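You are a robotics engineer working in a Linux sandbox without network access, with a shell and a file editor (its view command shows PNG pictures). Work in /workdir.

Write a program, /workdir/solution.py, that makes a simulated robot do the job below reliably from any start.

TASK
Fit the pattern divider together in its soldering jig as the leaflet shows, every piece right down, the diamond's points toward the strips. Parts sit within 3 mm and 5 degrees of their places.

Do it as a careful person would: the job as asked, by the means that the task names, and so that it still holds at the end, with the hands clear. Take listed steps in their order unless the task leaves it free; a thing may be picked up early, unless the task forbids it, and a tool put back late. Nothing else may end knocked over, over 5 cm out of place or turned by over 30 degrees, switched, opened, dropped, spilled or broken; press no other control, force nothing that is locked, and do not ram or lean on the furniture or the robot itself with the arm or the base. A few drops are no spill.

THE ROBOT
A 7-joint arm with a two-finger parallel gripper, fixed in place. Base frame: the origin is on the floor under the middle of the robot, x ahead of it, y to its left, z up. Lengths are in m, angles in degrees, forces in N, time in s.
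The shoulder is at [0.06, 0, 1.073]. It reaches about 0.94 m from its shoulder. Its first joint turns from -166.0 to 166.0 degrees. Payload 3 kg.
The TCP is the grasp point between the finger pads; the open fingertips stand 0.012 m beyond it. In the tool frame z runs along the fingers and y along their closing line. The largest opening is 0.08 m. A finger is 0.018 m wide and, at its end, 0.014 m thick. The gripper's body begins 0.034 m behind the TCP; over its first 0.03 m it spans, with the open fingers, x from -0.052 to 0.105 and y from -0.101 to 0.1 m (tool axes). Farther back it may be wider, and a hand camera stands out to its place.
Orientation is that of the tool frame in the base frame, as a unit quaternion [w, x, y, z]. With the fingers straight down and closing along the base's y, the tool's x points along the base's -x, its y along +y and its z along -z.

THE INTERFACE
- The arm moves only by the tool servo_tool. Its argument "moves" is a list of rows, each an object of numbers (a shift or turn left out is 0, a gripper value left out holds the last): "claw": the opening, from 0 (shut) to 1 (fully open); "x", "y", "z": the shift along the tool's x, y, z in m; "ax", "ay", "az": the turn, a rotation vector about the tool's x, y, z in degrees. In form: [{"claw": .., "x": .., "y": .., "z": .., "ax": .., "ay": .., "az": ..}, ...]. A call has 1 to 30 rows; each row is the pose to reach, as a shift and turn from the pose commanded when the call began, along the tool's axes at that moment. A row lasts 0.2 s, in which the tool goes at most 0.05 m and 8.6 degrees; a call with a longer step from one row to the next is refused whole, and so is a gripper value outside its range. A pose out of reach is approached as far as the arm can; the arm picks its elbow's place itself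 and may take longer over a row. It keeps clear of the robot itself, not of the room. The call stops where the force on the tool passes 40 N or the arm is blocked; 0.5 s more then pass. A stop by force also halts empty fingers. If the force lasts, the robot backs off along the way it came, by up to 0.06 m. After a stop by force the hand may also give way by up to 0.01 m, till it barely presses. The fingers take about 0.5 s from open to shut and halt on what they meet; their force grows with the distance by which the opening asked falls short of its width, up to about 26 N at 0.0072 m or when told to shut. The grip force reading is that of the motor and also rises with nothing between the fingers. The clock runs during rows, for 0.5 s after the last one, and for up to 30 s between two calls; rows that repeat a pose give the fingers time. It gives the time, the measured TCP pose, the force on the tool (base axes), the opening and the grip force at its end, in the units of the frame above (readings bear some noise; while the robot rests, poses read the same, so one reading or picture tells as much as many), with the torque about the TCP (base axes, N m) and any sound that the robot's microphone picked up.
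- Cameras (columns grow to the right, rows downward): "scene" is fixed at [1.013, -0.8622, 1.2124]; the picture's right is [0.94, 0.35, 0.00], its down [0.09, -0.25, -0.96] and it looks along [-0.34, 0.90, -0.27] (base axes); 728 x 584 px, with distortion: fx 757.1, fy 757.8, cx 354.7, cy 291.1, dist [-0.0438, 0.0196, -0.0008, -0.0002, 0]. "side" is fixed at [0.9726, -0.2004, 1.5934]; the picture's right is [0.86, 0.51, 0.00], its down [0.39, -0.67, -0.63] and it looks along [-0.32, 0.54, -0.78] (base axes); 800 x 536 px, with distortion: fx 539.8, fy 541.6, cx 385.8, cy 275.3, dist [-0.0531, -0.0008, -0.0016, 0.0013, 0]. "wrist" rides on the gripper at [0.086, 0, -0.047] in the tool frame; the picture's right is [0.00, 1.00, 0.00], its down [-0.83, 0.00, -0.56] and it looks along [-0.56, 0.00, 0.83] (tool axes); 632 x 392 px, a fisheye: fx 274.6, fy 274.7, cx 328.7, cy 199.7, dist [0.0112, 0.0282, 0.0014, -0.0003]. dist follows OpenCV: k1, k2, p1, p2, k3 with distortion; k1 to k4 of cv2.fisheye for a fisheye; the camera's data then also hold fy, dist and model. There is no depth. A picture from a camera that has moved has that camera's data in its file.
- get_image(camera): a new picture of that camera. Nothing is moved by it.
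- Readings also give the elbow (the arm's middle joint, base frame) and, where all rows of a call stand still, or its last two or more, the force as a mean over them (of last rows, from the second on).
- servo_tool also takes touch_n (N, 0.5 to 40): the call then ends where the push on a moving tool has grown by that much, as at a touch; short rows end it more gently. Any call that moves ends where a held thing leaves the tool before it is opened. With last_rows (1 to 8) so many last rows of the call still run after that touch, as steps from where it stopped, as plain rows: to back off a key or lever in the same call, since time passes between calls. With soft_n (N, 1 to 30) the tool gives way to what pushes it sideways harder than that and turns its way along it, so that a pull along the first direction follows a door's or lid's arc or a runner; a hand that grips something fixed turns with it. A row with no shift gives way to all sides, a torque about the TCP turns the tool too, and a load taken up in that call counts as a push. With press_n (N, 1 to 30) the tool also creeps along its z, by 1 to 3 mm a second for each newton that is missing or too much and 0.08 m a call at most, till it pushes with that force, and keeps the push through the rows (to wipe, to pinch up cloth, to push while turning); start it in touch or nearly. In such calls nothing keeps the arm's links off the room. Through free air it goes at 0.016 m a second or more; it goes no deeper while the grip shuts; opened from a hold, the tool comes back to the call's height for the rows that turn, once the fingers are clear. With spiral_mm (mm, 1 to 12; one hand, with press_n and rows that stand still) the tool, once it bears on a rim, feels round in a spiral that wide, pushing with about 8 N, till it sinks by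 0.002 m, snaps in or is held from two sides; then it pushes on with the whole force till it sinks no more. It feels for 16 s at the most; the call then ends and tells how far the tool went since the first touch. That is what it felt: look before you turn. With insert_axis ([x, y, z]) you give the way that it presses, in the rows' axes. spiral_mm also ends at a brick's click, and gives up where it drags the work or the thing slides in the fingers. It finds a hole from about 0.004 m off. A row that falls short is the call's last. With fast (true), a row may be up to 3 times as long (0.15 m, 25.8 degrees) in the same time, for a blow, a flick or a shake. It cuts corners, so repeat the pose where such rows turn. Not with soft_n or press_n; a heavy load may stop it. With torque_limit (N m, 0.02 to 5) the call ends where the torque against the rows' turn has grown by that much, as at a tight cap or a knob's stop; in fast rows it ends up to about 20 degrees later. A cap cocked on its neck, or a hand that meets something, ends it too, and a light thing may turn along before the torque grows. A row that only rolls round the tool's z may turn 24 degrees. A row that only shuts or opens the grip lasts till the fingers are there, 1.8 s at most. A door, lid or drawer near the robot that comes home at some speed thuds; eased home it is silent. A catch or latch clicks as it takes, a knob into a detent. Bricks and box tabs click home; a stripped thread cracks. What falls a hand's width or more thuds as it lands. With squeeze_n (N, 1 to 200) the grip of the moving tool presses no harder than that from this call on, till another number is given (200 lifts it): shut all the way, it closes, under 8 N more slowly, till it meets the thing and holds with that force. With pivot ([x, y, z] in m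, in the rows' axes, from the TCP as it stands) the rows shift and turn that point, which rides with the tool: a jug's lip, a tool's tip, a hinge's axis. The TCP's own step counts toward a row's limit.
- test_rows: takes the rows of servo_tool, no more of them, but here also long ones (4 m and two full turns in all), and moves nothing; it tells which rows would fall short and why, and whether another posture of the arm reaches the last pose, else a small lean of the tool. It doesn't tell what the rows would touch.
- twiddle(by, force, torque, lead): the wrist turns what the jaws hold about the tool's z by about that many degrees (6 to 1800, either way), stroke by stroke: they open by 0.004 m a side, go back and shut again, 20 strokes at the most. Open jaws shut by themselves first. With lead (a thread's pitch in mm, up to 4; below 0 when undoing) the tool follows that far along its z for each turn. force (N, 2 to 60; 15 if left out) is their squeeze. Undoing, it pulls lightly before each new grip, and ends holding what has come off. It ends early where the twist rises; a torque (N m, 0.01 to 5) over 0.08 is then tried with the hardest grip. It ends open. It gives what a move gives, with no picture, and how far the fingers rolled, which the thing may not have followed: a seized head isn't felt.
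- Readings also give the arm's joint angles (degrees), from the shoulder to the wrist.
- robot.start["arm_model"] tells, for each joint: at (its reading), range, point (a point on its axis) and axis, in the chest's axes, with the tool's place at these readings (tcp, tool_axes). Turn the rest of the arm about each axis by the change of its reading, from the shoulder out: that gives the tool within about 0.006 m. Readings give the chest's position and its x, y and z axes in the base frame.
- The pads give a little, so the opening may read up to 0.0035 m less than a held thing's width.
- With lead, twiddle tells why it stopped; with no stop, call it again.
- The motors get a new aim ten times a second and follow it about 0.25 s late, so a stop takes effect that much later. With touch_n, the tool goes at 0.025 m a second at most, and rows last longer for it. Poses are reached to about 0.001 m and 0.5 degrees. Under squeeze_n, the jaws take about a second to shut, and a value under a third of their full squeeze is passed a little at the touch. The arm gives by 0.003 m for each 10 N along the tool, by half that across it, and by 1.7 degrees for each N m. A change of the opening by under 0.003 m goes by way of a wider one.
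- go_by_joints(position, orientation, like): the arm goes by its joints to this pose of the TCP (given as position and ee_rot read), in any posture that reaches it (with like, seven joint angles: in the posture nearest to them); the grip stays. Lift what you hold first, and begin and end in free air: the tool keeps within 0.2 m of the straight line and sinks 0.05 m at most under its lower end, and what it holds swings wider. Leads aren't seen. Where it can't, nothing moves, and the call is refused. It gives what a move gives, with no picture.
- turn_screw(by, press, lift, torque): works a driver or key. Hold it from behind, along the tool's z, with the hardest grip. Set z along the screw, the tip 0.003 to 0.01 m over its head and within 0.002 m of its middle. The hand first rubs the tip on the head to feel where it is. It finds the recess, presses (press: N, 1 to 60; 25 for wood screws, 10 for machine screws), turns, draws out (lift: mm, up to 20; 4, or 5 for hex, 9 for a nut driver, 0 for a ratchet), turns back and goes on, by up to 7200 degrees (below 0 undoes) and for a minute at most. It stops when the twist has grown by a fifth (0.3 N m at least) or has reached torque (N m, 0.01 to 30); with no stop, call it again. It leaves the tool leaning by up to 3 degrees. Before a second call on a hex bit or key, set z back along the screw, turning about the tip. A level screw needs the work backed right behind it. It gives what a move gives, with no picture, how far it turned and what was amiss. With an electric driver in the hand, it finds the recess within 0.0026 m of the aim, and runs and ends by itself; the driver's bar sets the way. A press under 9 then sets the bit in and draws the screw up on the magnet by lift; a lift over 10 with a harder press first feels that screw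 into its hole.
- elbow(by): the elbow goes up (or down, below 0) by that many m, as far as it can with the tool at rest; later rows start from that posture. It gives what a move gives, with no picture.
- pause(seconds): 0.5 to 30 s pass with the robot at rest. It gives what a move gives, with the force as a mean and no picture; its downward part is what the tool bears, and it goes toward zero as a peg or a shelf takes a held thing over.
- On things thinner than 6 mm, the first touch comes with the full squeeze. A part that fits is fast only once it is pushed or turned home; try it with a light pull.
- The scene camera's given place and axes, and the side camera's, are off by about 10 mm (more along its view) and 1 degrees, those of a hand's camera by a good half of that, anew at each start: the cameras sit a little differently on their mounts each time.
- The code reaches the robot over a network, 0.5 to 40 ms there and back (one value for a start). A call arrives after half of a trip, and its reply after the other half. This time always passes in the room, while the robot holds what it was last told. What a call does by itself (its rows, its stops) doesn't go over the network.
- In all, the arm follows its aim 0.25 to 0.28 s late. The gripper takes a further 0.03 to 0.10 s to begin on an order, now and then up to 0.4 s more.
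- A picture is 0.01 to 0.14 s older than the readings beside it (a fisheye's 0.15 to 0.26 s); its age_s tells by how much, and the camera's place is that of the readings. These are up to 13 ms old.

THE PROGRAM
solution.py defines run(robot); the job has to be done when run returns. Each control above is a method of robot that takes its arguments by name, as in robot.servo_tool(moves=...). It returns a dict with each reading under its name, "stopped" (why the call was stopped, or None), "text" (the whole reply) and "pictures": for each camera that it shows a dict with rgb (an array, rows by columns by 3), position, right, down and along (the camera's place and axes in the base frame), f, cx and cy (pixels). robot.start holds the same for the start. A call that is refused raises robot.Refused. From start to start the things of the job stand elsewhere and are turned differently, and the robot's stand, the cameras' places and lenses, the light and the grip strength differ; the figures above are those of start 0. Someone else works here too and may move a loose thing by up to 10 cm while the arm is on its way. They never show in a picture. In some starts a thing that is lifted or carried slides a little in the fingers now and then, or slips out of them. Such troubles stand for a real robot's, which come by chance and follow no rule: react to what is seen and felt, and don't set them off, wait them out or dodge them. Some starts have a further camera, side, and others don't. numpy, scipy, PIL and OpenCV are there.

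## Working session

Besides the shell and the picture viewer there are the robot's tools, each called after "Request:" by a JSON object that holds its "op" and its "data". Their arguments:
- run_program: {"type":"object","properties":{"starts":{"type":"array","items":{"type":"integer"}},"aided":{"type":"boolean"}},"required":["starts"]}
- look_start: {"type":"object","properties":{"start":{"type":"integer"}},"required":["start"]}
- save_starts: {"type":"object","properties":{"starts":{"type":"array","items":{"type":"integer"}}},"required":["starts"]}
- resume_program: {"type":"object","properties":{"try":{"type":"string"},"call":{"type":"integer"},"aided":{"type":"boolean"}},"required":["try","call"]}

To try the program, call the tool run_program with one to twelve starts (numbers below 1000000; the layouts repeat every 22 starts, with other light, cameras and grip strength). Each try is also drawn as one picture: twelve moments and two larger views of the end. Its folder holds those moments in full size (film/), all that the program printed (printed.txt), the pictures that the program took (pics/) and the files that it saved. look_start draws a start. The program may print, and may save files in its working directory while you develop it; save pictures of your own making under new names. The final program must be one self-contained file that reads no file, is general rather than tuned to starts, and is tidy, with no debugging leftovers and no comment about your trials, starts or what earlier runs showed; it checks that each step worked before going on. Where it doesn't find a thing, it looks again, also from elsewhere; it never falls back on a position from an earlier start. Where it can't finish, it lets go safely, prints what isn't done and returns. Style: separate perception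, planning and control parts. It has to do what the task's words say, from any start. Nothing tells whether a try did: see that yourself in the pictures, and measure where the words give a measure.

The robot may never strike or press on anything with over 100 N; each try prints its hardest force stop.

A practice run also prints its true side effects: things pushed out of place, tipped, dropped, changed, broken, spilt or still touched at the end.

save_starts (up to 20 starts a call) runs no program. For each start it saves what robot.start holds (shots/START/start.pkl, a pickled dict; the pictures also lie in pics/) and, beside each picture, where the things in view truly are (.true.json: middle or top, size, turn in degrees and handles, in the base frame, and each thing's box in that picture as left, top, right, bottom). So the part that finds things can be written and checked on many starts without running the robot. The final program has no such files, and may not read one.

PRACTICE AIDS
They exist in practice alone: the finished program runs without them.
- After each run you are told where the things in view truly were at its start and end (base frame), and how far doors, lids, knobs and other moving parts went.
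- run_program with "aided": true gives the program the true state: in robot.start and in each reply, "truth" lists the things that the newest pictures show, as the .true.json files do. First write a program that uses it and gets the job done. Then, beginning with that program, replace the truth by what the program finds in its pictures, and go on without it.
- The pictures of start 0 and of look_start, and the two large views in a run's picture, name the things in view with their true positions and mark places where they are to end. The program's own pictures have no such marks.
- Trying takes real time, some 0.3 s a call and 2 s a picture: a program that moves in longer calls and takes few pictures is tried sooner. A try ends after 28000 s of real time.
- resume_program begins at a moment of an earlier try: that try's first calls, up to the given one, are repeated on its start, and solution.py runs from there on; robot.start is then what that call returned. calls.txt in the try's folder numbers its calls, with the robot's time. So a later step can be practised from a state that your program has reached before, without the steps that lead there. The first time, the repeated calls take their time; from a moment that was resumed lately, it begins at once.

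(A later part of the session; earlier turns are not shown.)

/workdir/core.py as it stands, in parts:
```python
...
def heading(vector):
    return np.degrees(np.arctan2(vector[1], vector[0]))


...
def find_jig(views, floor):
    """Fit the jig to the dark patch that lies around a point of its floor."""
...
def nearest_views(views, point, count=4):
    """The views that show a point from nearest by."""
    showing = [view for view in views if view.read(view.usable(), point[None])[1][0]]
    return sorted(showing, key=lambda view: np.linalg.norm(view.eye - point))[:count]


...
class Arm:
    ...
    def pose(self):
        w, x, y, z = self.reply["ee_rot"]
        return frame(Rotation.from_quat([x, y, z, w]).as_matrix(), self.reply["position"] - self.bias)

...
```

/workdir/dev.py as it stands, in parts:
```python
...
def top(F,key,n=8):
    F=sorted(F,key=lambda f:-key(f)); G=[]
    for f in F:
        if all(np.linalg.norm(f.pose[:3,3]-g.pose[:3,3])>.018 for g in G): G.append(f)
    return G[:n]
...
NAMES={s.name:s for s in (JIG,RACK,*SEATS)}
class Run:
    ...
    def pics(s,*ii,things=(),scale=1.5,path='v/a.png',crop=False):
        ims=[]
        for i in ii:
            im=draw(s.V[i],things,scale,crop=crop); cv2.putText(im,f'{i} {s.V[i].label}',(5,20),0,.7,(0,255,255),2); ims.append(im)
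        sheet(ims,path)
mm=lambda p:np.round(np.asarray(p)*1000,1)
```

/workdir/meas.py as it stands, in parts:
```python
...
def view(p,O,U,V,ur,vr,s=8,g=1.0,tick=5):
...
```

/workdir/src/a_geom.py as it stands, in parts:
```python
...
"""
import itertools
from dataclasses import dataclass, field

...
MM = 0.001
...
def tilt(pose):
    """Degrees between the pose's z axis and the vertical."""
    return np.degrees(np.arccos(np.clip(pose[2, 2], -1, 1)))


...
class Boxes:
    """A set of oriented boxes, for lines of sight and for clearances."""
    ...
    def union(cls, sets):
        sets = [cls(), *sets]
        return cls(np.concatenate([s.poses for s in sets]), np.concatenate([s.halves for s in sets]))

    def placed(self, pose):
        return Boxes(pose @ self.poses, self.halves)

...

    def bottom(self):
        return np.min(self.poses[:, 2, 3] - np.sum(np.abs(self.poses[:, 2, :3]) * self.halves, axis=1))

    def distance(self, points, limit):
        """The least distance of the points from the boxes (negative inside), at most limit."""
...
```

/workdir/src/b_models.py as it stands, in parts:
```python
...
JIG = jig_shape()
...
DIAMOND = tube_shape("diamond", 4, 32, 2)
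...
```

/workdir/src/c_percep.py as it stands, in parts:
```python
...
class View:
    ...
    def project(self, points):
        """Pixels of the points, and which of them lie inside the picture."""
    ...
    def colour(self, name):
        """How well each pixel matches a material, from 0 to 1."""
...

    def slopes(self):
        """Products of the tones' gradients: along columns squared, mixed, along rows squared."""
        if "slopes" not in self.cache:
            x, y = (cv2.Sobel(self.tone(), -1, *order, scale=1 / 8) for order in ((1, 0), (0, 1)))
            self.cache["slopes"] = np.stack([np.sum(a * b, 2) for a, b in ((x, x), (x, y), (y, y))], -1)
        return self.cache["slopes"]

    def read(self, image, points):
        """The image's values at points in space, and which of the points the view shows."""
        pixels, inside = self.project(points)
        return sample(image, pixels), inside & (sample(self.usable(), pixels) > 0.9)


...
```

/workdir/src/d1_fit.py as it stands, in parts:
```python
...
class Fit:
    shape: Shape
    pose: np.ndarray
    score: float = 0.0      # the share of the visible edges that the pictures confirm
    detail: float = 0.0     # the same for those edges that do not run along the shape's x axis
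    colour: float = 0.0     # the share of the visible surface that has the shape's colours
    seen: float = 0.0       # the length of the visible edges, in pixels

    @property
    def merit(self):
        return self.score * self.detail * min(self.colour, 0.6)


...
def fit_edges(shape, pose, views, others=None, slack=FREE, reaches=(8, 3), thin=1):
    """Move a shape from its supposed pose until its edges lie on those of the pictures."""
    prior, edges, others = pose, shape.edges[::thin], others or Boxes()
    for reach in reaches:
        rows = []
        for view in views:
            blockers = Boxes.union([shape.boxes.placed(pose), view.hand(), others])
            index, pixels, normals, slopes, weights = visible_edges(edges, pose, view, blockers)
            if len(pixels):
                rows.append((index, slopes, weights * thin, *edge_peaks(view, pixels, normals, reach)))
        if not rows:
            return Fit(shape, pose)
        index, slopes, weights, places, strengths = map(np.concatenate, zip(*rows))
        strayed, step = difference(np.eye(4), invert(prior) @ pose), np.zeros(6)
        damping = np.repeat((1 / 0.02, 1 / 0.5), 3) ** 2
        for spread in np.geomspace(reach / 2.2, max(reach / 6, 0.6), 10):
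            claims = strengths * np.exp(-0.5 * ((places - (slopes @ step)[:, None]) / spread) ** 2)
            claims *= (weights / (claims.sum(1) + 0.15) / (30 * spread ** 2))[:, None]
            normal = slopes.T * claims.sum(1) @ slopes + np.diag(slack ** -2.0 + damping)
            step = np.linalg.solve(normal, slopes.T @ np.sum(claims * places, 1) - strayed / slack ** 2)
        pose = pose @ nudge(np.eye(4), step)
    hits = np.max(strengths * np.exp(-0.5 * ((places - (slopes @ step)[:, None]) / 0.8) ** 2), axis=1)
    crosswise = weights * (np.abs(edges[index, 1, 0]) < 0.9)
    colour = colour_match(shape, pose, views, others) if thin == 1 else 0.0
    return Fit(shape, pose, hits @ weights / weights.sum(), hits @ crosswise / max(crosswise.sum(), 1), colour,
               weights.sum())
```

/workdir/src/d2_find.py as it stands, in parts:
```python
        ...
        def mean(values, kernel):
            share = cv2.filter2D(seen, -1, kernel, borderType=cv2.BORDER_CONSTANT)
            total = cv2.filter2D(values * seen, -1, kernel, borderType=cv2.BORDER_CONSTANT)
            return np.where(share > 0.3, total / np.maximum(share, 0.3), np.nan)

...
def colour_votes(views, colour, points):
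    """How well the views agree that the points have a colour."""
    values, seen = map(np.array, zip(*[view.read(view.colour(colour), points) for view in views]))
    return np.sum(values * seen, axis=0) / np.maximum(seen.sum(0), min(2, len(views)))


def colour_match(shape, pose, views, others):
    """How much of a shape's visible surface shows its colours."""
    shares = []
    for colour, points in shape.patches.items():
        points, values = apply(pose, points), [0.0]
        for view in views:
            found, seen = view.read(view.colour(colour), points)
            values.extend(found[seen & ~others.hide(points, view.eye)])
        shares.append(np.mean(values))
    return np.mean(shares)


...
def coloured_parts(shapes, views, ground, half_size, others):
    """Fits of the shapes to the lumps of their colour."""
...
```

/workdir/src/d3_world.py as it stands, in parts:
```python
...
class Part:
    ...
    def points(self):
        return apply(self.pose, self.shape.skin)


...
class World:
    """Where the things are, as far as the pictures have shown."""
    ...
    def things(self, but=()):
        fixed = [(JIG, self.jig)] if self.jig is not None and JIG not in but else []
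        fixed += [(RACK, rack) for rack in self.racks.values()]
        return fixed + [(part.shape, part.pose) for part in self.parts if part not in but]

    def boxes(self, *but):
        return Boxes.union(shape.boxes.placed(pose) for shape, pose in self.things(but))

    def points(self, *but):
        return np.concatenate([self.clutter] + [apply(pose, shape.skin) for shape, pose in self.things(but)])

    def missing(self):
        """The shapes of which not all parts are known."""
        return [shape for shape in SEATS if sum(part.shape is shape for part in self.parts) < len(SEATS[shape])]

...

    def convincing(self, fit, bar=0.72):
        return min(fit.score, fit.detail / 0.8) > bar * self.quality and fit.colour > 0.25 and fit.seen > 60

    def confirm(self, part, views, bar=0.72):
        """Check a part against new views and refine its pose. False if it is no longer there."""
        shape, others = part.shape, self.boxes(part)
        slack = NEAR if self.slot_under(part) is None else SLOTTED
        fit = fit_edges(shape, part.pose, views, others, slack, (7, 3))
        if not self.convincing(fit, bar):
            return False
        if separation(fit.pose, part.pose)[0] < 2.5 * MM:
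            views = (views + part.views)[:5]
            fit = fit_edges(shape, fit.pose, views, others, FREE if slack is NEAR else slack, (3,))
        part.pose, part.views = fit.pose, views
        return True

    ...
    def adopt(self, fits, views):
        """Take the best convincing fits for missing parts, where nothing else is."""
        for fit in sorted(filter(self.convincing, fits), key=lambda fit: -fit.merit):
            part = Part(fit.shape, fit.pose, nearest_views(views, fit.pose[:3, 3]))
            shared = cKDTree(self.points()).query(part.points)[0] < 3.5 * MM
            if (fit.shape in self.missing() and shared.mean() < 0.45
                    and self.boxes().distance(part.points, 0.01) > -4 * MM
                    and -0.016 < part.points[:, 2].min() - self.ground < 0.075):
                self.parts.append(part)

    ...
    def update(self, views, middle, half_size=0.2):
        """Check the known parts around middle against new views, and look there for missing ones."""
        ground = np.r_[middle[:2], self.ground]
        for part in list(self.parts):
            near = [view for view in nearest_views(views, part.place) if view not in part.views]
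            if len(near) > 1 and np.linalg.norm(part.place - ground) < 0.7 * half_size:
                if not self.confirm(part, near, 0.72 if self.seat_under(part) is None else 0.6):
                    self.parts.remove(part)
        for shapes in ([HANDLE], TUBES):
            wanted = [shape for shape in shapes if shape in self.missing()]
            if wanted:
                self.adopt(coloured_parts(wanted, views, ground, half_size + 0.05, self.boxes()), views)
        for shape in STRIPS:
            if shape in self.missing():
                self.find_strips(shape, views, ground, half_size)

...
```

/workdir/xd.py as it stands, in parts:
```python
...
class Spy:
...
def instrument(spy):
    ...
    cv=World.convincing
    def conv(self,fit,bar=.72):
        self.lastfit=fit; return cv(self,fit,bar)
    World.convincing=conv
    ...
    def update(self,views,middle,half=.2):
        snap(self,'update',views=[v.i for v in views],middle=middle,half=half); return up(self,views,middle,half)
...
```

View /workdir/v/a.png

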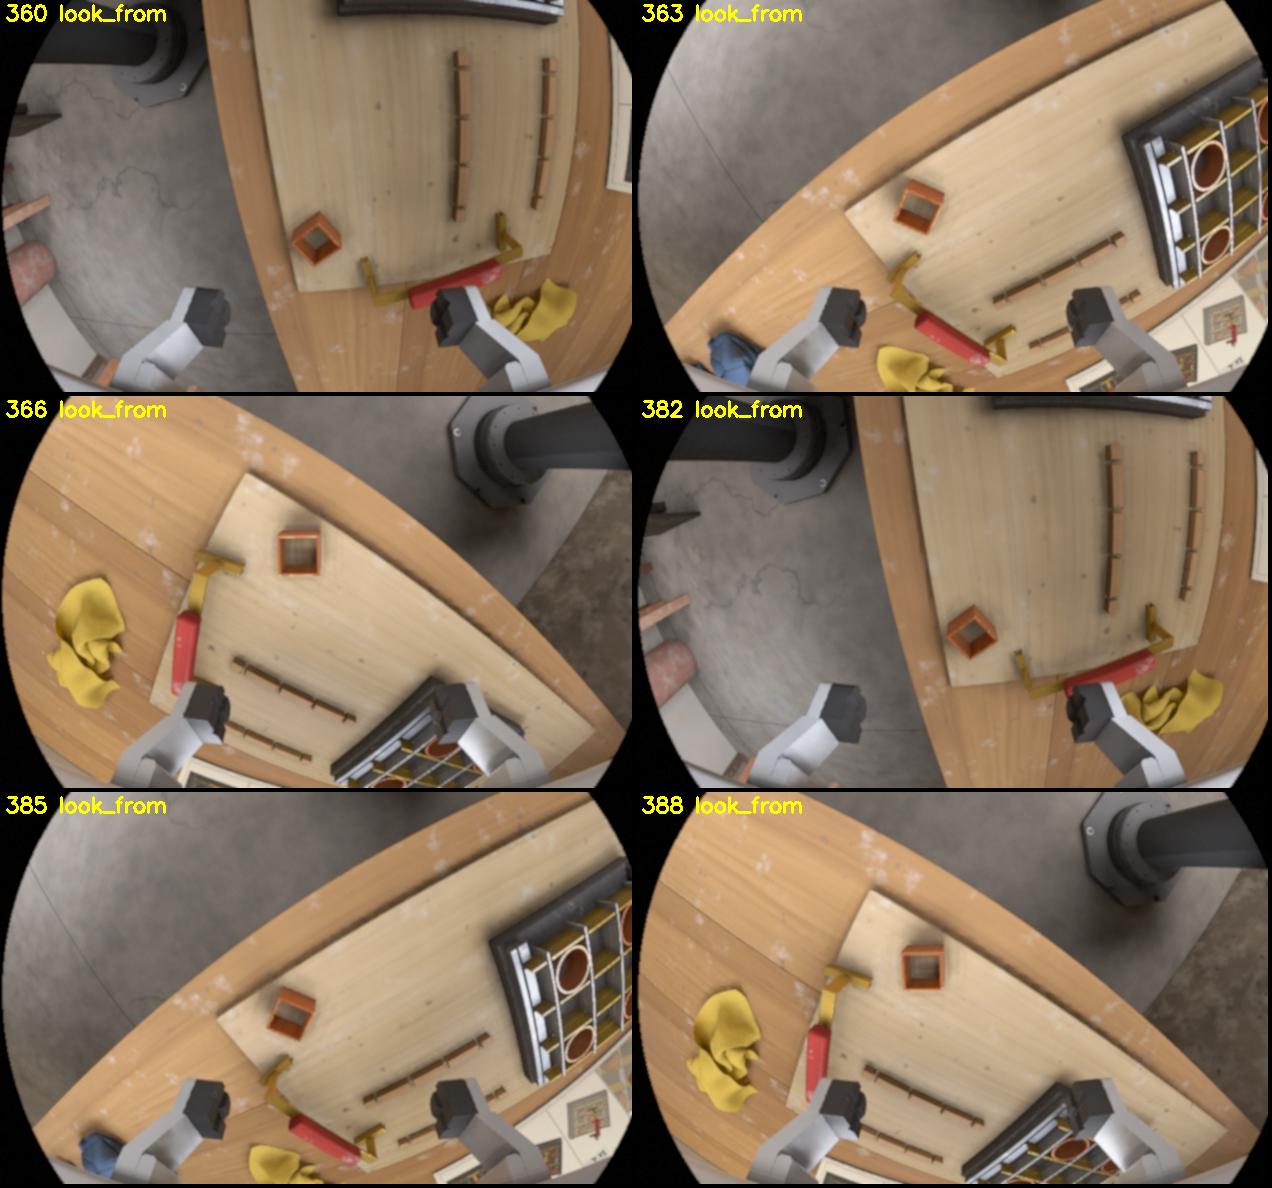

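```bash
cd /workdir && python - <<'E'
def sub(path,a,b):
    s=open(path).read(); assert s.count(a)==1,(path,a,s.count(a)); open(path,'w').write(s.replace(a,b))
sub('src/a_geom.py','import itertools\n','import copy\nimport itertools\n')
sub('src/a_geom.py','''    def bottom(self):''','''    def corners(self):
        signs = np.array(list(itertools.product((-1, 1), repeat=3)))
        return (signs * self.halves[:, None]) @ self.poses[:, :3, :3].transpose(0, 2, 1) + self.poses[:, None, :3, 3]

    def bottom(self):''')
sub('src/a_geom.py','''        return np.min(self.poses[:, 2, 3] - np.sum(np.abs(self.poses[:, 2, :3]) * self.halves, axis=1))''','''        return self.corners()[..., 2].min()''')
sub('src/c_percep.py','''    def slopes(self):''','''    def discounting(self, colour, boxes):
        """A copy of the view in which a colour is unknown wherever the boxes account for it."""
        mask = np.zeros(self.rgb.shape[:2], np.uint8)
        for pixels, inside in zip(*self.project(boxes.corners())):
            if inside.any():
                cv2.fillConvexPoly(mask, cv2.convexHull(np.round(pixels).astype(np.int32)), 1)
        other = copy.copy(self)
        other.cache = {**self.cache, colour: np.where(cv2.dilate(mask, None, iterations=2), np.nan, self.colour(colour))}
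        return other

    def read_colour(self, colour, points):
        values, seen = self.read(self.colour(colour), points)
        return np.nan_to_num(values), seen & ~np.isnan(values)

    def slopes(self):''')
sub('src/d2_find.py','zip(*[view.read(view.colour(colour), points) for view in views])','zip(*[view.read_colour(colour, points) for view in views])')
sub('src/d2_find.py','found, seen = view.read(view.colour(colour), points)','found, seen = view.read_colour(colour, points)')
sub('src/d1_fit.py','''in pixels

''','''in pixels
    witnesses: int = 0      # the number of views that show a fair part of the shape

''')
sub('src/d1_fit.py','''               weights.sum())''','''               weights.sum(), sum(row[2].sum() > 60 for row in rows))''')
sub('src/d3_world.py','''            shared = cKDTree(self.points()).query(part.points)[0] < 3.5 * MM
            if (fit.shape in self.missing() and shared.mean() < 0.45
                    and self.boxes().distance(part.points, 0.01) > -4 * MM
                    and -0.016 < part.points[:, 2].min() - self.ground < 0.075):
                self.parts.append(part)''','''            shared = cKDTree(self.points()).query(part.points)[0] < 3.5 * MM
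            gap, height = self.boxes().distance(part.points, 0.01), part.points[:, 2].min() - self.ground
            rests = gap > -4 * MM and height > -16 * MM and min(gap, height) < 5 * MM
            if fit.shape in self.missing() and fit.witnesses > 1 and shared.mean() < 0.45 and rests:
                self.parts.append(part)''')
sub('src/d3_world.py','''                self.adopt(coloured_parts(wanted, views, ground, half_size + 0.05, self.boxes()), views)''','''                colour = wanted[0].colour
                known = Boxes.union(shape.boxes.placed(pose) for shape, pose in self.things() if shape.colour == colour)
                fresh = [view.discounting(colour, known) for view in views]
                self.adopt(coloured_parts(wanted, fresh, ground, half_size + 0.05, self.boxes()), views)''')
sub('src/d3_world.py','''        return min(fit.score, fit.detail / 0.8) > bar * self.quality and fit.colour > 0.25 and fit.seen > 60''','''        return (fit.score > bar * self.quality and fit.detail > detail * self.quality
                and fit.colour > 0.25 and fit.seen > 60)''')
sub('src/d3_world.py','def convincing(self, fit, bar=0.72):','def convincing(self, fit, bar=0.72, detail=0.58):')
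sub('src/d3_world.py','if not self.convincing(fit, bar):','if not self.convincing(fit, bar, 0.45):')
sub('xd.py','''    def conv(self,fit,bar=.72):
        self.lastfit=fit; return cv(self,fit,bar)''','''    def conv(self,fit,*a):
        self.lastfit=fit; return cv(self,fit,*a)''')
E
./build.sh xd.py && cat > t17.py <<'E'
from dev import *
R=Run('012_start3')
sn={s[0]:s for s in R.snaps}
for call,ii,mid,drop in((366,(360,363,366),(.703,.156,.8),DIAMOND),(375,(369,372,375),(.61,.425,.75),DIAMOND),(288,(282,285,288),(.617,.281,.75),None)):
    s=sn[call]; w=World(); w.jig=s[1]; w.racks={NAMES[k]:v for k,v in s[2].items()}; w.quality=s[5]; w.clutter=s[4]
    w.parts=[Part(NAMES[n],p,[]) for n,p in s[3] if NAMES[n] is not drop]
    if drop is None: w.parts.pop()
    ad=w.adopt
    def adopt(F,V):
        print(' | '.join(f'{f.shape.name} {mm(f.pose[:3,3])} t{tilt(f.pose):.0f} {f.score/w.quality:.2f} {f.detail/w.quality:.2f} {f.colour:.2f} {f.witnesses}' for f in top(F,lambda f:f.merit,4))); ad(F,V)
    w.adopt=adopt; t=time.time()
    w.update([R.V[i] for i in ii],np.array(mid)); print(call,w.missing(),w.parts[-1].shape.name,mm(w.parts[-1].place),time.time()-t)
E
python t17.py; cat t16.py
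```

```text
diamond [719.7 117.8 762.6] t1 1.03 1.08 0.48 3
366 [] diamond [719.7 117.8 762.6] 0.7956368923187256
diamond [686.6 152.9 802.8] t62 0.85 0.84 0.74 1 | diamond [681.1 169.5 810.6] t38 0.93 0.68 0.65 1 | diamond [720.1 638.2 797.6] t74 0.76 0.76 0.43 2
375 [<core.Shape object at 0x7fe94933db50>] ring [539.3 423.8 782.9] 1.374816656112671
ring [623.9 205.9 762.1] t1 0.85 0.84 0.39 3
288 [] ring [623.9 205.9 762.1] 0.6065993309020996
from dev import *
import sys
st0=pickle.load(open('shots/0/start.pkl','rb'))
for i in map(int,sys.argv[1:]):
    V,J,items=surveyed(i); t=time.time(); W=World(); f=find_jig(V,J[:3,3]+(0,0,.02)); W.jig,W.quality=f.pose,f.score; W.first_views=V
    P=Planner(Reach(st0),W)
    for left in(.27,-.27): W.update(V,P.beside(J[:3,3],left,-.03),.22)
    print(i,round(time.time()-t),round(W.quality,2),[s.name for s in W.missing()],' | '.join(p.shape.name[0]+' '+match(p.shape,p.pose,items)[3:] for p in W.parts))
```

Request:
{"op": "run_program", "data": {"starts": [1,2,4,5,6,7,8,9]}}

```text
start 1: the program ran to its end; ended at 607 s after 328 calls; force stops 0; side effects: none; picture: runs/013_start1/film.png
truly, at the start (base frame, m): soldering jig middle [0.573, 0.389, 0.765], turned -45.0 degrees; long brass strip middle [0.477, 0.647, 0.762], turned -45.0 degrees; tinned cross strip middle [0.718, 0.315, 0.762], turned 45.0 degrees; copper ring middle [0.221, 0.536, 0.762], turned 180.0 degrees; long brass strip middle [0.448, 0.617, 0.762], turned -45.0 degrees; tinned cross strip middle [0.747, 0.285, 0.762], turned 45.0 degrees; copper ring middle [0.322, 0.533, 0.762], turned 128.0 degrees; long brass strip middle [0.418, 0.588, 0.762], turned -45.0 degrees; tinned cross strip middle [0.777, 0.255, 0.762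], turned 45.0 degrees; copper ring middle [0.351, 0.35, 0.759], turned 47.0 degrees; long brass strip middle [0.388, 0.558, 0.762], turned -45.0 degrees; tinned cross strip middle [0.807, 0.226, 0.762], turned 45.0 degrees; copper ring middle [0.535, 0.167, 0.759], turned 107.0 degrees; copper diamond middle [0.692, 0.083, 0.762], turned 140.0 degrees; bridge handle middle [0.819, 0.157, 0.78], turned -45.0 degrees
truly, at the end (base frame, m): soldering jig middle [0.573, 0.389, 0.765], turned -45.0 degrees; long brass strip middle [0.591, 0.406, 0.782], turned -45.0 degrees; tinned cross strip middle [0.52, 0.442, 0.782], turned 45.0 degrees; copper ring middle [0.221, 0.536, 0.762], turned -180.0 degrees; long brass strip middle [0.556, 0.371, 0.782], turned -45.0 degrees; tinned cross strip middle [0.626, 0.336, 0.782], turned 45.0 degrees; copper ring middle [0.322, 0.533, 0.762], turned 128.0 degrees; long brass strip middle [0.52, 0.335, 0.782], turned -45.0 degrees; tinned cross strip middle [0.685, 0.322, 0.75], turned 45.0 degrees; copper ring middle [0.351, 0.35, 0.759], turned 47.0 degrees; long brass strip middle [0.626, 0.442, 0.782], turned -45.0 degrees; tinned cross strip middle [0.556, 0.407, 0.782], turned 45.0 degrees; copper ring middle [0.535, 0.167, 0.759], turned 107.0 degrees; copper diamond middle [0.692, 0.083, 0.762], turned 140.0 degrees; bridge handle middle [0.819, 0.157, 0.78], turned -45.0 degrees; divider board middle [0.566, 0.382, 0.75], turned -45.0 degrees
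Mishap: the cross strip is not in the fingers.
Mishap: no cross strip was found that the hand can take.
Mishap: no cross strip was found that the hand can take.
Mishap: no cross strip was found that the hand can take.
Mishap: no cross strip was found that the hand can take.
Mishap: no cross strip was found that the hand can take.
Mishap: no cross strip was found that the hand can take.
Mishap: no cross strip was found that the hand can take.
Mishap: no cross strip was found that the hand can take.
Mishap: no cross strip was found that the hand can take.
Mishap: no cross strip was found that the hand can take.
Mishap: no cross strip was found that the hand can take.
Mishap: no cross strip was found that the hand can take.
Mishap: no cross strip was found that the hand can take.
Mishap: no cross strip was found that the hand can take.
Mishap: no cross strip was found that the hand can take.
Mishap: no cross strip was found that the hand can take.
Stopped: too many steps went wrong.
Not fitted: 1 of 4 cross strip pieces.
Not fitted: 4 of 4 ring pieces.
Not fitted: 1 of 1 diamond pieces.
Not fitted: 1 of 1 handle pieces.

start 2: the program ran to its end; ended at 541 s after 360 calls; force stops 0; side effects: none; picture: runs/013_start2/film.png
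truly, at the start (base frame, m): soldering jig middle [0.608, 0.354, 0.765], turned -45.0 degrees; long brass strip middle [0.513, 0.612, 0.762], turned -45.0 degrees; tinned cross strip middle [0.753, 0.279, 0.762], turned 45.0 degrees; copper ring middle [0.273, 0.42, 0.758], turned -110.0 degrees; long brass strip middle [0.483, 0.582, 0.762], turned -45.0 degrees; tinned cross strip middle [0.783, 0.25, 0.762], turned 45.0 degrees; copper ring middle [0.393, 0.478, 0.762], turned -134.0 degrees; long brass strip middle [0.453, 0.552, 0.762], turned -45.0 degrees; tinned cross strip middle [0.812, 0.22, 0.762], turned 45.0 degrees; copper ring middle [0.399, 0.383, 0.762], turned -135.0 degrees; long brass strip middle [0.424, 0.523, 0.762], turned -45.0 degrees; tinned cross strip middle [0.842, 0.19, 0.762], turned 45.0 degrees; copper ring middle [0.535, 0.21, 0.762], turned 45.0 degrees; copper diamond middle [0.636, 0.057, 0.758], turned -103.0 degrees; bridge handle middle [0.767, 0.027, 0.776], turned -52.0 degrees
truly, at the end (base frame, m): soldering jig middle [0.608, 0.353, 0.765], turned -45.0 degrees; long brass strip middle [0.591, 0.336, 0.782], turned -45.0 degrees; tinned cross strip middle [0.662, 0.301, 0.782], turned 45.0 degrees; copper ring middle [0.538, 0.354, 0.782], turned -140.0 degrees; long brass strip middle [0.661, 0.406, 0.782], turned -45.0 degrees; tinned cross strip middle [0.555, 0.407, 0.782], turned 45.0 degrees; copper ring middle [0.608, 0.282, 0.782], turned -166.0 degrees; long brass strip middle [0.555, 0.3, 0.782], turned -45.0 degrees; tinned cross strip middle [0.591, 0.372, 0.782], turned 45.0 degrees; copper ring middle [0.679, 0.354, 0.782], turned -160.0 degrees; long brass strip middle [0.626, 0.371, 0.782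], turned -45.0 degrees; tinned cross strip middle [0.626, 0.335, 0.782], turned 45.0 degrees; copper ring middle [0.608, 0.424, 0.782], turned 70.0 degrees; copper diamond middle [0.608, 0.354, 0.782], turned -91.0 degrees; bridge handle middle [0.608, 0.354, 0.817], turned -45.0 degrees; divider board middle [0.601, 0.346, 0.75], turned -45.0 degrees
Mishap: the ring is not in the fingers.
Mishap: the handle is no longer where it was.
The divider is fitted together.

start 4: the program ran to its end; ended at 501 s after 331 calls; force stops 0; side effects: none; picture: runs/013_start4/film.png
truly, at the start (base frame, m): soldering jig middle [0.638, 0.371, 0.765], turned -47.0 degrees; long brass strip middle [0.513, 0.612, 0.762], turned -45.0 degrees; tinned cross strip middle [0.753, 0.279, 0.762], turned 45.0 degrees; copper ring middle [0.247, 0.505, 0.762], turned -26.0 degrees; long brass strip middle [0.483, 0.582, 0.762], turned -45.0 degrees; tinned cross strip middle [0.783, 0.25, 0.762], turned 45.0 degrees; copper ring middle [0.298, 0.397, 0.758], turned 120.0 degrees; long brass strip middle [0.453, 0.552, 0.762], turned -45.0 degrees; tinned cross strip middle [0.812, 0.22, 0.762], turned 45.0 degrees; copper ring middle [0.399, 0.29, 0.757], turned 119.0 degrees; long brass strip middle [0.424, 0.523, 0.762], turned -45.0 degrees; tinned cross strip middle [0.842, 0.19, 0.762], turned 45.0 degrees; copper ring middle [0.577, 0.185, 0.762], turned 92.0 degrees; copper diamond middle [0.68, 0.114, 0.762], turned -147.0 degrees; bridge handle middle [0.879, 0.122, 0.78], turned -29.0 degrees; divider board middle [0.601, 0.346, 0.75], turned -45.0 degrees
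truly, at the end (base frame, m): soldering jig middle [0.638, 0.37, 0.765], turned -46.0 degrees; long brass strip middle [0.62, 0.353, 0.782], turned -46.0 degrees; tinned cross strip middle [0.689, 0.316, 0.782], turned 43.0 degrees; copper ring middle [0.641, 0.441, 0.782], turned -72.0 degrees; long brass strip middle [0.656, 0.388, 0.782], turned -46.0 degrees; tinned cross strip middle [0.587, 0.425, 0.782], turned 43.0 degrees; copper ring middle [0.568, 0.372, 0.782], turned 120.0 degrees; long brass strip middle [0.584, 0.319, 0.782], turned -46.0 degrees; tinned cross strip middle [0.621, 0.389, 0.782], turned 43.0 degrees; copper ring middle [0.636, 0.3, 0.782], turned 128.0 degrees; long brass strip middle [0.693, 0.422, 0.782], turned -46.0 degrees; tinned cross strip middle [0.656, 0.352, 0.782], turned 43.0 degrees; copper ring middle [0.709, 0.367, 0.782], turned 83.0 degrees; copper diamond middle [0.638, 0.372, 0.782], turned -92.0 degrees; bridge handle middle [0.638, 0.371, 0.817], turned -46.0 degrees; divider board middle [0.601, 0.346, 0.75], turned -45.0 degrees
The divider is fitted together.

start 5: the program ran to its end; ended at 579 s after 310 calls; force stops 0; side effects: none; picture: runs/013_start5/film.png
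truly, at the start (base frame, m): soldering jig middle [0.608, 0.424, 0.765], turned -45.0 degrees; long brass strip middle [0.513, 0.682, 0.762], turned -45.0 degrees; tinned cross strip middle [0.753, 0.35, 0.762], turned 45.0 degrees; copper ring middle [0.223, 0.571, 0.758], turned -102.0 degrees; long brass strip middle [0.483, 0.653, 0.762], turned -45.0 degrees; tinned cross strip middle [0.783, 0.32, 0.762], turned 45.0 degrees; copper ring middle [0.335, 0.529, 0.762], turned -112.0 degrees; long brass strip middle [0.453, 0.623, 0.762], turned -45.0 degrees; tinned cross strip middle [0.812, 0.291, 0.762], turned 45.0 degrees; copper ring middle [0.353, 0.417, 0.758], turned 108.0 degrees; long brass strip middle [0.424, 0.593, 0.762], turned -45.0 degrees; tinned cross strip middle [0.842, 0.261, 0.762], turned 45.0 degrees; copper ring middle [0.625, 0.185, 0.762], turned 75.0 degrees; copper diamond middle [0.722, 0.193, 0.762], turned -106.0 degrees; bridge handle middle [0.811, 0.104, 0.776], turned -19.0 degrees; divider board middle [0.601, 0.417, 0.75], turned -45.0 degrees
truly, at the end (base frame, m): soldering jig middle [0.608, 0.424, 0.765], turned -45.0 degrees; long brass strip middle [0.513, 0.682, 0.762], turned -45.0 degrees; tinned cross strip middle [0.753, 0.35, 0.762], turned 45.0 degrees; copper ring middle [0.223, 0.571, 0.758], turned -102.0 degrees; long brass strip middle [0.483, 0.653, 0.762], turned -45.0 degrees; tinned cross strip middle [0.783, 0.32, 0.762], turned 45.0 degrees; copper ring middle [0.335, 0.529, 0.762], turned -112.0 degrees; long brass strip middle [0.453, 0.623, 0.762], turned -45.0 degrees; tinned cross strip middle [0.812, 0.291, 0.762], turned 45.0 degrees; copper ring middle [0.353, 0.417, 0.758], turned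 108.0 degrees; long brass strip middle [0.424, 0.593, 0.762], turned -45.0 degrees; tinned cross strip middle [0.842, 0.261, 0.762], turned 45.0 degrees; copper ring middle [0.625, 0.185, 0.762], turned 75.0 degrees; copper diamond middle [0.722, 0.193, 0.762], turned -106.0 degrees; bridge handle middle [0.811, 0.104, 0.776], turned -19.0 degrees; divider board middle [0.601, 0.417, 0.75], turned -45.0 degrees
Mishap: no long strip was found that the hand can take.
Mishap: no long strip was found that the hand can take.
Mishap: no long strip was found that the hand can take.
Mishap: no long strip was found that the hand can take.
Mishap: no long strip was found that the hand can take.
Mishap: no long strip was found that the hand can take.
Mishap: no long strip was found that the hand can take.
Mishap: no long strip was found that the hand can take.
Mishap: no long strip was found that the hand can take.
Mishap: no long strip was found that the hand can take.
Mishap: no long strip was found that the hand can take.
Mishap: no long strip was found that the hand can take.
Mishap: no long strip was found that the hand can take.
Mishap: no long strip was found that the hand can take.
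Mishap: no long strip was found that the hand can take.
Mishap: no long strip was found that the hand can take.
Mishap: no long strip was found that the hand can take.
Stopped: too many steps went wrong.
Not fitted: 4 of 4 long strip pieces.
Not fitted: 4 of 4 cross strip pieces.
Not fitted: 4 of 4 ring pieces.
Not fitted: 1 of 1 diamond pieces.
Not fitted: 1 of 1 handle pieces.

start 6: the program ran to its end; ended at 2622 s after 1544 calls; force stops 1, the hardest at 40 N; side effects: none; picture: runs/013_start6/film.png
truly, at the start (base frame, m): soldering jig middle [0.602, 0.448, 0.765], turned 39.0 degrees; long brass strip middle [0.477, 0.718, 0.762], turned -45.0 degrees; tinned cross strip middle [0.718, 0.385, 0.762], turned 45.0 degrees; copper ring middle [0.247, 0.628, 0.762], turned 74.0 degrees; long brass strip middle [0.448, 0.688, 0.762], turned -45.0 degrees; tinned cross strip middle [0.747, 0.356, 0.762], turned 45.0 degrees; copper ring middle [0.355, 0.571, 0.762], turned 153.0 degrees; long brass strip middle [0.418, 0.658, 0.762], turned -45.0 degrees; tinned cross strip middle [0.777, 0.326, 0.762], turned 45.0 degrees; copper ring middle [0.338, 0.431, 0.758], turned -54.0 degrees; long brass strip middle [0.388, 0.629, 0.762], turned -45.0 degrees; tinned cross strip middle [0.807, 0.296, 0.762], turned 45.0 degrees; copper ring middle [0.579, 0.193, 0.759], turned 110.0 degrees; copper diamond middle [0.695, 0.248, 0.762], turned -129.0 degrees; bridge handle middle [0.819, 0.228, 0.78], turned -45.0 degrees; divider board middle [0.566, 0.453, 0.75], turned -45.0 degrees
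truly, at the end (base frame, m): soldering jig middle [0.602, 0.447, 0.765], turned 39.0 degrees; long brass strip middle [0.617, 0.427, 0.782], turned -141.0 degrees; tinned cross strip middle [0.621, 0.463, 0.782], turned 129.0 degrees; copper ring middle [0.673, 0.44, 0.782], turned 22.0 degrees; long brass strip middle [0.586, 0.466, 0.782], turned -141.0 degrees; tinned cross strip middle [0.66, 0.494, 0.782], turned 129.0 degrees; copper ring middle [0.61, 0.518, 0.782], turned 55.0 degrees; long brass strip middle [0.648, 0.388, 0.782], turned -141.0 degrees; tinned cross strip middle [0.543, 0.4, 0.782], turned 129.0 degrees; copper ring middle [0.594, 0.377, 0.782], turned -51.0 degrees; long brass strip middle [0.554, 0.505, 0.782], turned -141.0 degrees; tinned cross strip middle [0.582, 0.431, 0.782], turned 129.0 degrees; copper ring middle [0.532, 0.453, 0.782], turned 125.0 degrees; copper diamond middle [0.602, 0.448, 0.782], turned -96.0 degrees; bridge handle middle [0.6, 0.446, 0.817], turned 39.0 degrees
Mishap: the ring is no longer where it was.
Mishap: the cross strip does not go right down.
Mishap: the cross strip does not go right down.
Mishap: the cross strip does not go right down.
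Mishap: the cross strip does not go right down.
Mishap: the cross strip does not go right down.
Mishap: the cross strip does not go right down.
Mishap: the arm was stopped: stopped in row 3: the force on the tool passed its limit at 40 N (the readings are from after the stop); the commanded pose is now the measured one.
Mishap: the cross strip does not go right down.
Mishap: no long strip was found that the hand can take.
Mishap: no long strip was found that the hand can take.
Mishap: the long strip is no longer where it was.
Mishap: no long strip was found that the hand can take.
Mishap: no long strip was found that the hand can take.
Mishap: no long strip was found that the hand can take.
Mishap: no long strip was found that the hand can take.
Mishap: no long strip was found that the hand can take.
Stopped: too many steps went wrong.
Not fitted: 1 of 4 long strip pieces.
Not fitted: 1 of 4 cross strip pieces.

start 7: the program ran to its end; ended at 591 s after 390 calls; force stops 0; side effects: none; picture: runs/013_start7/film.png
truly, at the start (base frame, m): soldering jig middle [0.573, 0.389, 0.765], turned -45.0 degrees; long brass strip middle [0.477, 0.647, 0.762], turned -45.0 degrees; tinned cross strip middle [0.718, 0.315, 0.762], turned 45.0 degrees; copper ring middle [0.199, 0.613, 0.753], turned -106.0 degrees; long brass strip middle [0.448, 0.617, 0.762], turned -45.0 degrees; tinned cross strip middle [0.747, 0.285, 0.762], turned 45.0 degrees; copper ring middle [0.235, 0.5, 0.762], turned -35.0 degrees; long brass strip middle [0.418, 0.588, 0.762], turned -45.0 degrees; tinned cross strip middle [0.777, 0.255, 0.762], turned 45.0 degrees; copper ring middle [0.29, 0.4, 0.757], turned -110.0 degrees; long brass strip middle [0.388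, 0.558, 0.762], turned -45.0 degrees; tinned cross strip middle [0.807, 0.226, 0.762], turned 45.0 degrees; copper ring middle [0.544, 0.153, 0.758], turned 131.0 degrees; copper diamond middle [0.596, 0.105, 0.759], turned -9.0 degrees; bridge handle middle [0.738, 0.057, 0.776], turned -25.0 degrees
truly, at the end (base frame, m): soldering jig middle [0.573, 0.389, 0.765], turned -45.0 degrees; long brass strip middle [0.555, 0.371, 0.782], turned -45.0 degrees; tinned cross strip middle [0.556, 0.406, 0.782], turned 45.0 degrees; copper ring middle [0.572, 0.46, 0.782], turned -140.0 degrees; long brass strip middle [0.591, 0.407, 0.782], turned -45.0 degrees; tinned cross strip middle [0.52, 0.442, 0.782], turned 45.0 degrees; copper ring middle [0.644, 0.389, 0.782], turned -63.0 degrees; long brass strip middle [0.52, 0.336, 0.782], turned -45.0 degrees; tinned cross strip middle [0.626, 0.336, 0.782], turned 45.0 degrees; copper ring middle [0.501, 0.39, 0.782], turned -77.0 degrees; long brass strip middle [0.626, 0.442, 0.782], turned -45.0 degrees; tinned cross strip middle [0.591, 0.371, 0.782], turned 45.0 degrees; copper ring middle [0.572, 0.318, 0.782], turned 158.0 degrees; copper diamond middle [0.574, 0.388, 0.782], turned 3.0 degrees; bridge handle middle [0.574, 0.388, 0.817], turned -45.0 degrees; divider board middle [0.566, 0.382, 0.75], turned -45.0 degrees
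Mishap: the cross strip is not in the fingers.
The divider is fitted together.

start 8: the program ran to its end; ended at 965 s after 570 calls; force stops 0; side effects: none; picture: runs/013_start8/film.png
truly, at the start (base frame, m): soldering jig middle [0.581, 0.353, 0.765], turned 37.0 degrees; long brass strip middle [0.513, 0.612, 0.762], turned -45.0 degrees; tinned cross strip middle [0.753, 0.279, 0.762], turned 45.0 degrees; copper ring middle [0.25, 0.499, 0.762], turned -170.0 degrees; long brass strip middle [0.483, 0.582, 0.762], turned -45.0 degrees; tinned cross strip middle [0.783, 0.25, 0.762], turned 45.0 degrees; copper ring middle [0.381, 0.465, 0.762], turned -150.0 degrees; long brass strip middle [0.453, 0.552, 0.762], turned -45.0 degrees; tinned cross strip middle [0.812, 0.22, 0.762], turned 45.0 degrees; copper ring middle [0.343, 0.353, 0.758], turned 26.0 degrees; long brass strip middle [0.424, 0.523, 0.762], turned -45.0 degrees; tinned cross strip middle [0.842, 0.19, 0.762], turned 45.0 degrees; copper ring middle [0.653, 0.103, 0.762], turned 151.0 degrees; copper diamond middle [0.7, 0.052, 0.762], turned 31.0 degrees; bridge handle middle [0.885, 0.148, 0.78], turned -28.0 degrees; divider board middle [0.601, 0.346, 0.75], turned -45.0 degrees
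truly, at the end (base frame, m): soldering jig middle [0.581, 0.353, 0.765], turned 37.0 degrees; long brass strip middle [0.597, 0.334, 0.782], turned -143.0 degrees; tinned cross strip middle [0.643, 0.399, 0.79], turned 125.0 degrees; copper ring middle [0.593, 0.424, 0.795], turned 146.0 degrees; long brass strip middle [0.569, 0.374, 0.788], turned 37.0 degrees; tinned cross strip middle [0.523, 0.309, 0.783], turned 126.0 degrees; copper ring middle [0.499, 0.599, 0.762], turned -159.0 degrees; long brass strip middle [0.626, 0.293, 0.782], turned -143.0 degrees; tinned cross strip middle [0.563, 0.339, 0.785], turned 126.0 degrees; copper ring middle [0.343, 0.353, 0.758], turned 27.0 degrees; long brass strip middle [0.539, 0.415, 0.788], turned -143.0 degrees; tinned cross strip middle [0.603, 0.369, 0.787], turned 126.0 degrees; copper ring middle [0.652, 0.344, 0.782], turned 175.0 degrees; copper diamond middle [0.7, 0.053, 0.762], turned 31.0 degrees; bridge handle middle [0.885, 0.148, 0.78], turned -28.0 degrees; divider board middle [0.601, 0.347, 0.75], turned -45.0 degrees
Mishap: the long strip is not in the fingers.
Mishap: the arm was stopped: stopped in row 1: the held thing left the tool; the commanded pose is now the measured one.
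Mishap: the long strip is not in the fingers.
Mishap: the long strip is no longer where it was.
Mishap: the long strip is no longer where it was.
Mishap: the long strip is no longer where it was.
Mishap: the ring is not in the fingers.
Mishap: the jig is no longer where it was.
Mishap: the ring is not in the fingers.
Mishap: no long strip was found that the hand can take.
Mishap: no long strip was found that the hand can take.
Mishap: no long strip was found that the hand can take.
Mishap: no long strip was found that the hand can take.
Mishap: no long strip was found that the hand can take.
Mishap: no long strip was found that the hand can take.
Mishap: no long strip was found that the hand can take.
Mishap: no long strip was found that the hand can take.
Stopped: too many steps went wrong.
Not fitted: 2 of 4 long strip pieces.
Not fitted: 4 of 4 cross strip pieces.
Not fitted: 3 of 4 ring pieces.
Not fitted: 1 of 1 diamond pieces.
Not fitted: 1 of 1 handle pieces.

start 9: the program ran to its end; ended at 507 s after 338 calls; force stops 0; side effects: none; picture: runs/013_start9/film.png
truly, at the start (base frame, m): soldering jig middle [0.617, 0.375, 0.765], turned 126.0 degrees; long brass strip middle [0.513, 0.612, 0.762], turned -45.0 degrees; tinned cross strip middle [0.753, 0.279, 0.762], turned 45.0 degrees; copper ring middle [0.238, 0.5, 0.76], turned -55.0 degrees; long brass strip middle [0.483, 0.582, 0.762], turned -45.0 degrees; tinned cross strip middle [0.783, 0.25, 0.762], turned 45.0 degrees; copper ring middle [0.339, 0.388, 0.762], turned 154.0 degrees; long brass strip middle [0.453, 0.552, 0.762], turned -45.0 degrees; tinned cross strip middle [0.812, 0.22, 0.762], turned 45.0 degrees; copper ring middle [0.385, 0.317, 0.759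], turned -119.0 degrees; long brass strip middle [0.424, 0.523, 0.762], turned -45.0 degrees; tinned cross strip middle [0.842, 0.19, 0.762], turned 45.0 degrees; copper ring middle [0.588, 0.139, 0.762], turned 108.0 degrees; copper diamond middle [0.726, 0.045, 0.762], turned -142.0 degrees; bridge handle middle [0.854, 0.122, 0.78], turned -45.0 degrees
truly, at the end (base frame, m): soldering jig middle [0.617, 0.375, 0.765], turned 126.0 degrees; long brass strip middle [0.637, 0.389, 0.782], turned -54.0 degrees; tinned cross strip middle [0.573, 0.435, 0.782], turned 36.0 degrees; copper ring middle [0.547, 0.386, 0.782], turned -150.0 degrees; long brass strip middle [0.597, 0.36, 0.782], turned -54.0 degrees; tinned cross strip middle [0.661, 0.314, 0.782], turned 36.0 degrees; copper ring middle [0.685, 0.364, 0.782], turned 118.0 degrees; long brass strip middle [0.677, 0.419, 0.782], turned -54.0 degrees; tinned cross strip middle [0.602, 0.395, 0.782], turned 36.0 degrees; copper ring middle [0.607, 0.304, 0.782], turned -109.0 degrees; long brass strip middle [0.556, 0.33, 0.782], turned -54.0 degrees; tinned cross strip middle [0.632, 0.354, 0.782], turned 37.0 degrees; copper ring middle [0.627, 0.444, 0.782], turned 141.0 degrees; copper diamond middle [0.617, 0.376, 0.782], turned -99.0 degrees; bridge handle middle [0.616, 0.376, 0.817], turned -54.0 degrees; divider board middle [0.601, 0.347, 0.75], turned -45.0 degrees
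Mishap: the handle is no longer where it was.
The divider is fitted together.
```

```bash
cd /workdir; head -12 runs/013_start5/log.txt | cut -c1-200; echo; grep -v -E "^[0-9]+ (insert|feel)" runs/013_start1/log.txt | sed -n 1,50p | cut -c1-170
```

```text
36 update [747.5 191.8 753.9] missing ['long strip', 'cross strip', 'ring'] 12.5s
36 update [416.5 618.4 753.9] missing ['long strip', 'cross strip'] 13.6s
46 move_jig [607.5 423.1 743.4] 135.00773627309422
46 update [606.8 421.7 743.4] missing ['long strip', 'cross strip'] 4.4s
56 confirm False diamond [721.6 192.2 761.5] 2.36 2.55 0.22 880 
56 confirm False ring [720.5 192.1 755.1] 1.31 1.29 0.25 795 
56 update [759.4 223.7 743.4] missing ['long strip', 'ring'] 4.8s
65 update [454.1 619.7 743.4] missing ['long strip'] 3.0s
75 update [863.2  89.1 743.4] missing ['long strip'] 2.2s
85 update [350.3 754.3 743.4] missing ['long strip'] 2.2s
95 update [480.1 324.  743.4] missing ['long strip'] 2.0s
105 update [632.7 126.  743.4] missing ['long strip'] 1.9s

36 update [713.4 154.4 773.8] missing ['long strip', 'ring'] 13.2s
36 update [388.3 585.6 773.8] missing [] 7.5s
36 survey q 0.70 jig [574.2 387.7 749. ] 134.9 bias [-1.3  0.9  0. ] mount [ 2.  -0.2  7.8 -0.2 -0.1  0.7] clutter 26 814.0 32s
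36 next_plan seat long strip [419.3 586.4 761.9] tilt 0 cost 0.8 hold [0. 0. 6.] lean 0 roll 0 j7 -77 0.5s
39 confirm True long strip [419.2 586.4 762. ] 1.19 1.15 0.67 900 
43 take w 1.9
47 in_hand [ 0.1  0.4 -0.2  0.   0.1  0. ]
53 next_plan seat long strip [389.6 556.7 762. ] tilt 0 cost 0.8 hold [0. 0. 6.] lean 0 roll 0 j7 -76 0.4s
57 confirm True long strip [389.4 556.8 762. ] 1.18 1.12 0.71 692 
61 take w 2.0
65 in_hand [-1.4 -0.1  0.1  0.2 -0.5  0.1]
71 next_plan seat long strip [449. 616. 762.] tilt 0 cost 0.8 hold [0. 0. 6.] lean 0 roll 0 j7 -77 0.2s
75 confirm True long strip [449.1 616.3 761.9] 1.20 1.11 0.57 699 
79 take w 1.5
83 in_hand [-0.2 -0.   0.1  0.   0.2  0.1]
89 next_plan seat long strip [478.7 645.7 761.9] tilt 0 cost 0.8 hold [0. 0. 6.] lean 0 roll 0 j7 -78 0.1s
92 confirm True long strip [478.7 645.9 761.9] 1.14 1.11 0.52 700 
96 take w 1.9
100 in_hand [-0.5 -0.   0.3  0.2  0.3  0.1]
118 update [574.2 387.7 749. ] missing [] 0.2s
118 next_plan seat cross strip [719.1 313.5 762. ] tilt 0 cost 1.3 hold [ 0.  0. 13.] lean 0 roll 0 j7 -20 1.2s
122 confirm True cross strip [719.1 313.7 762. ] 1.27 1.21 0.98 592 
126 take w 1.7
130 in_hand [-0.1  0.3 -2.   0.3  0.6  0.1]
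137 next_plan seat cross strip [749.1 283.5 762. ] tilt 2 cost 1.4 hold [ 0.  0. 13.] lean 0 roll 0 j7 -22 1.2s
140 confirm True cross strip [749.  283.8 762. ] 1.29 1.17 0.99 583 
144 take w 1.6
148 in_hand [-0.8  0.3 -1.   0.2 -0.2  0.1]
154 next_plan seat cross strip [778.4 254.2 761.9] tilt 0 cost 3.7 hold [ 0.  0. 13.] lean 0 roll 4 j7 -25 0.7s
157 confirm True cross strip [778.8 254.1 761.9] 1.30 1.23 0.99 742 
161 take w 1.8
164 MISHAP in seat the cross strip is not in the fingers [611.5 370.4 842. ]
173 adopt cross strip [686.7 320.2 750.4] tilt 85 1.10 1.05 0.99
173 update [611.5 370.4 842. ] missing [] 2.8s
173 next_plan seat cross strip [807.9 224.5 761.9] tilt 0 cost 3.7 hold [ 0.  0. 13.] lean 0 roll 4 j7 -27 1.0s
177 confirm True cross strip [808.6 224.3 761.9] 1.26 1.19 0.99 748 
181 take w 1.5
185 in_hand [ 0.3  0.2  0.4 -0.4  0.9 -0. ]
191 next_plan None cross strip
200 update [574.2 387.7 749. ] missing [] 0.5s
200 next_plan None cross strip
209 update [574.2 387.7 749. ] missing [] 0.5s
209 next_plan None cross strip
218 update [574.2 387.7 749. ] missing [] 0.5s
218 next_plan None cross strip
227 update [574.2 387.7 749. ] missing [] 0.4s
227 next_plan None cross strip
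236 update [574.2 387.7 749. ] missing [] 0.6s
236 next_plan None cross strip
245 update [574.2 387.7 749. ] missing [] 0.7s
```

```bash
cd /workdir && grep survey runs/013_start*/log.txt | cut -c1-200; cat > t18.py <<'E'
from dev import *
R=Run('013_start5'); V=[R.V[i] for i in R.V if i<=36]
n=R.snaps[0]; print(mm(n['jig'][:3,3]),n['quality'])
for z in(0.758,.763,.769,.775):
    f=find_jig(nearest_views(V,np.array([.607,.423,z]),7),np.array([.607,.423,z])); print(z,mm(f.pose[:3,3]),heading(f.pose[:3,0]),f.score)
R.pics(*[v.i for v in V],things=[(JIG,n['jig'])],scale=1)
E
python t18.py
```

```text
runs/013_start1/log.txt:36 survey q 0.70 jig [574.2 387.7 749. ] 134.9 bias [-1.3  0.9  0. ] mount [ 2.  -0.2  7.8 -0.2 -0.1  0.7] clutter 26 814.0 32s
runs/013_start2/log.txt:36 survey q 0.78 jig [608.6 352.6 749.2] 135.0 bias [-0.4  1.1  0. ] mount [-2.3 -0.1 -2.9  0.3 -0.3  0.2] clutter 119 826.9 34s
runs/013_start4/log.txt:36 survey q 0.76 jig [638.4 371.5 749. ] 133.5 bias [-0.5 -1.1  0. ] mount [ 2.7 -2.3 -7.5  0.  -0.3 -0.2] clutter 61 852.4 34s
runs/013_start5/log.txt:134 survey q 0.30 jig [607.5 423.1 743.4] 135.0 bias [0.3 1.3 0. ] mount [-1.6 -1.1  3.4 -0.4 -0.1 -0.3] clutter 77 822.5 69s
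runs/013_start6/log.txt:36 survey q 0.63 jig [600.9 448.5 748.5] 38.9 bias [ 0.9 -0.7  0. ] mount [ 3.6 -0.6  1.3  0.3 -0.3 -0. ] clutter 42 823.5 31s
runs/013_start7/log.txt:36 survey q 0.74 jig [571.8 388.9 749.2] 135.0 bias [ 1.  -0.1  0. ] mount [  5.8   2.9 -16.8   0.4   0.3   0.2] clutter 11 806.5 33s
runs/013_start8/log.txt:36 survey q 0.74 jig [579.5 352.8 748.8] 37.4 bias [1.  0.2 0. ] mount [ 4.5  1.6  0.  -0.2  0.3 -0.3] clutter 48 828.1 34s
runs/013_start9/log.txt:36 survey q 0.72 jig [617.3 373.7 749. ] 126.2 bias [-0.3  1.2  0. ] mount [-4.4  5.3 11.2 -0.2  0.4  0. ] clutter 100 823.0 35s
[606.8 421.7 743.4] 0.2962671690230078
0.758 [607.9 423.2 748.9] 134.9230502358666 0.7068541148121426
0.763 [607.9 423.2 748.9] 134.921991990907 0.7058089937493928
0.769 [607.9 423.1 748.9] 134.92335378667886 0.7058755770491323
0.775 [608.  423.1 748.9] 134.9269984225757 0.70796141122971
```

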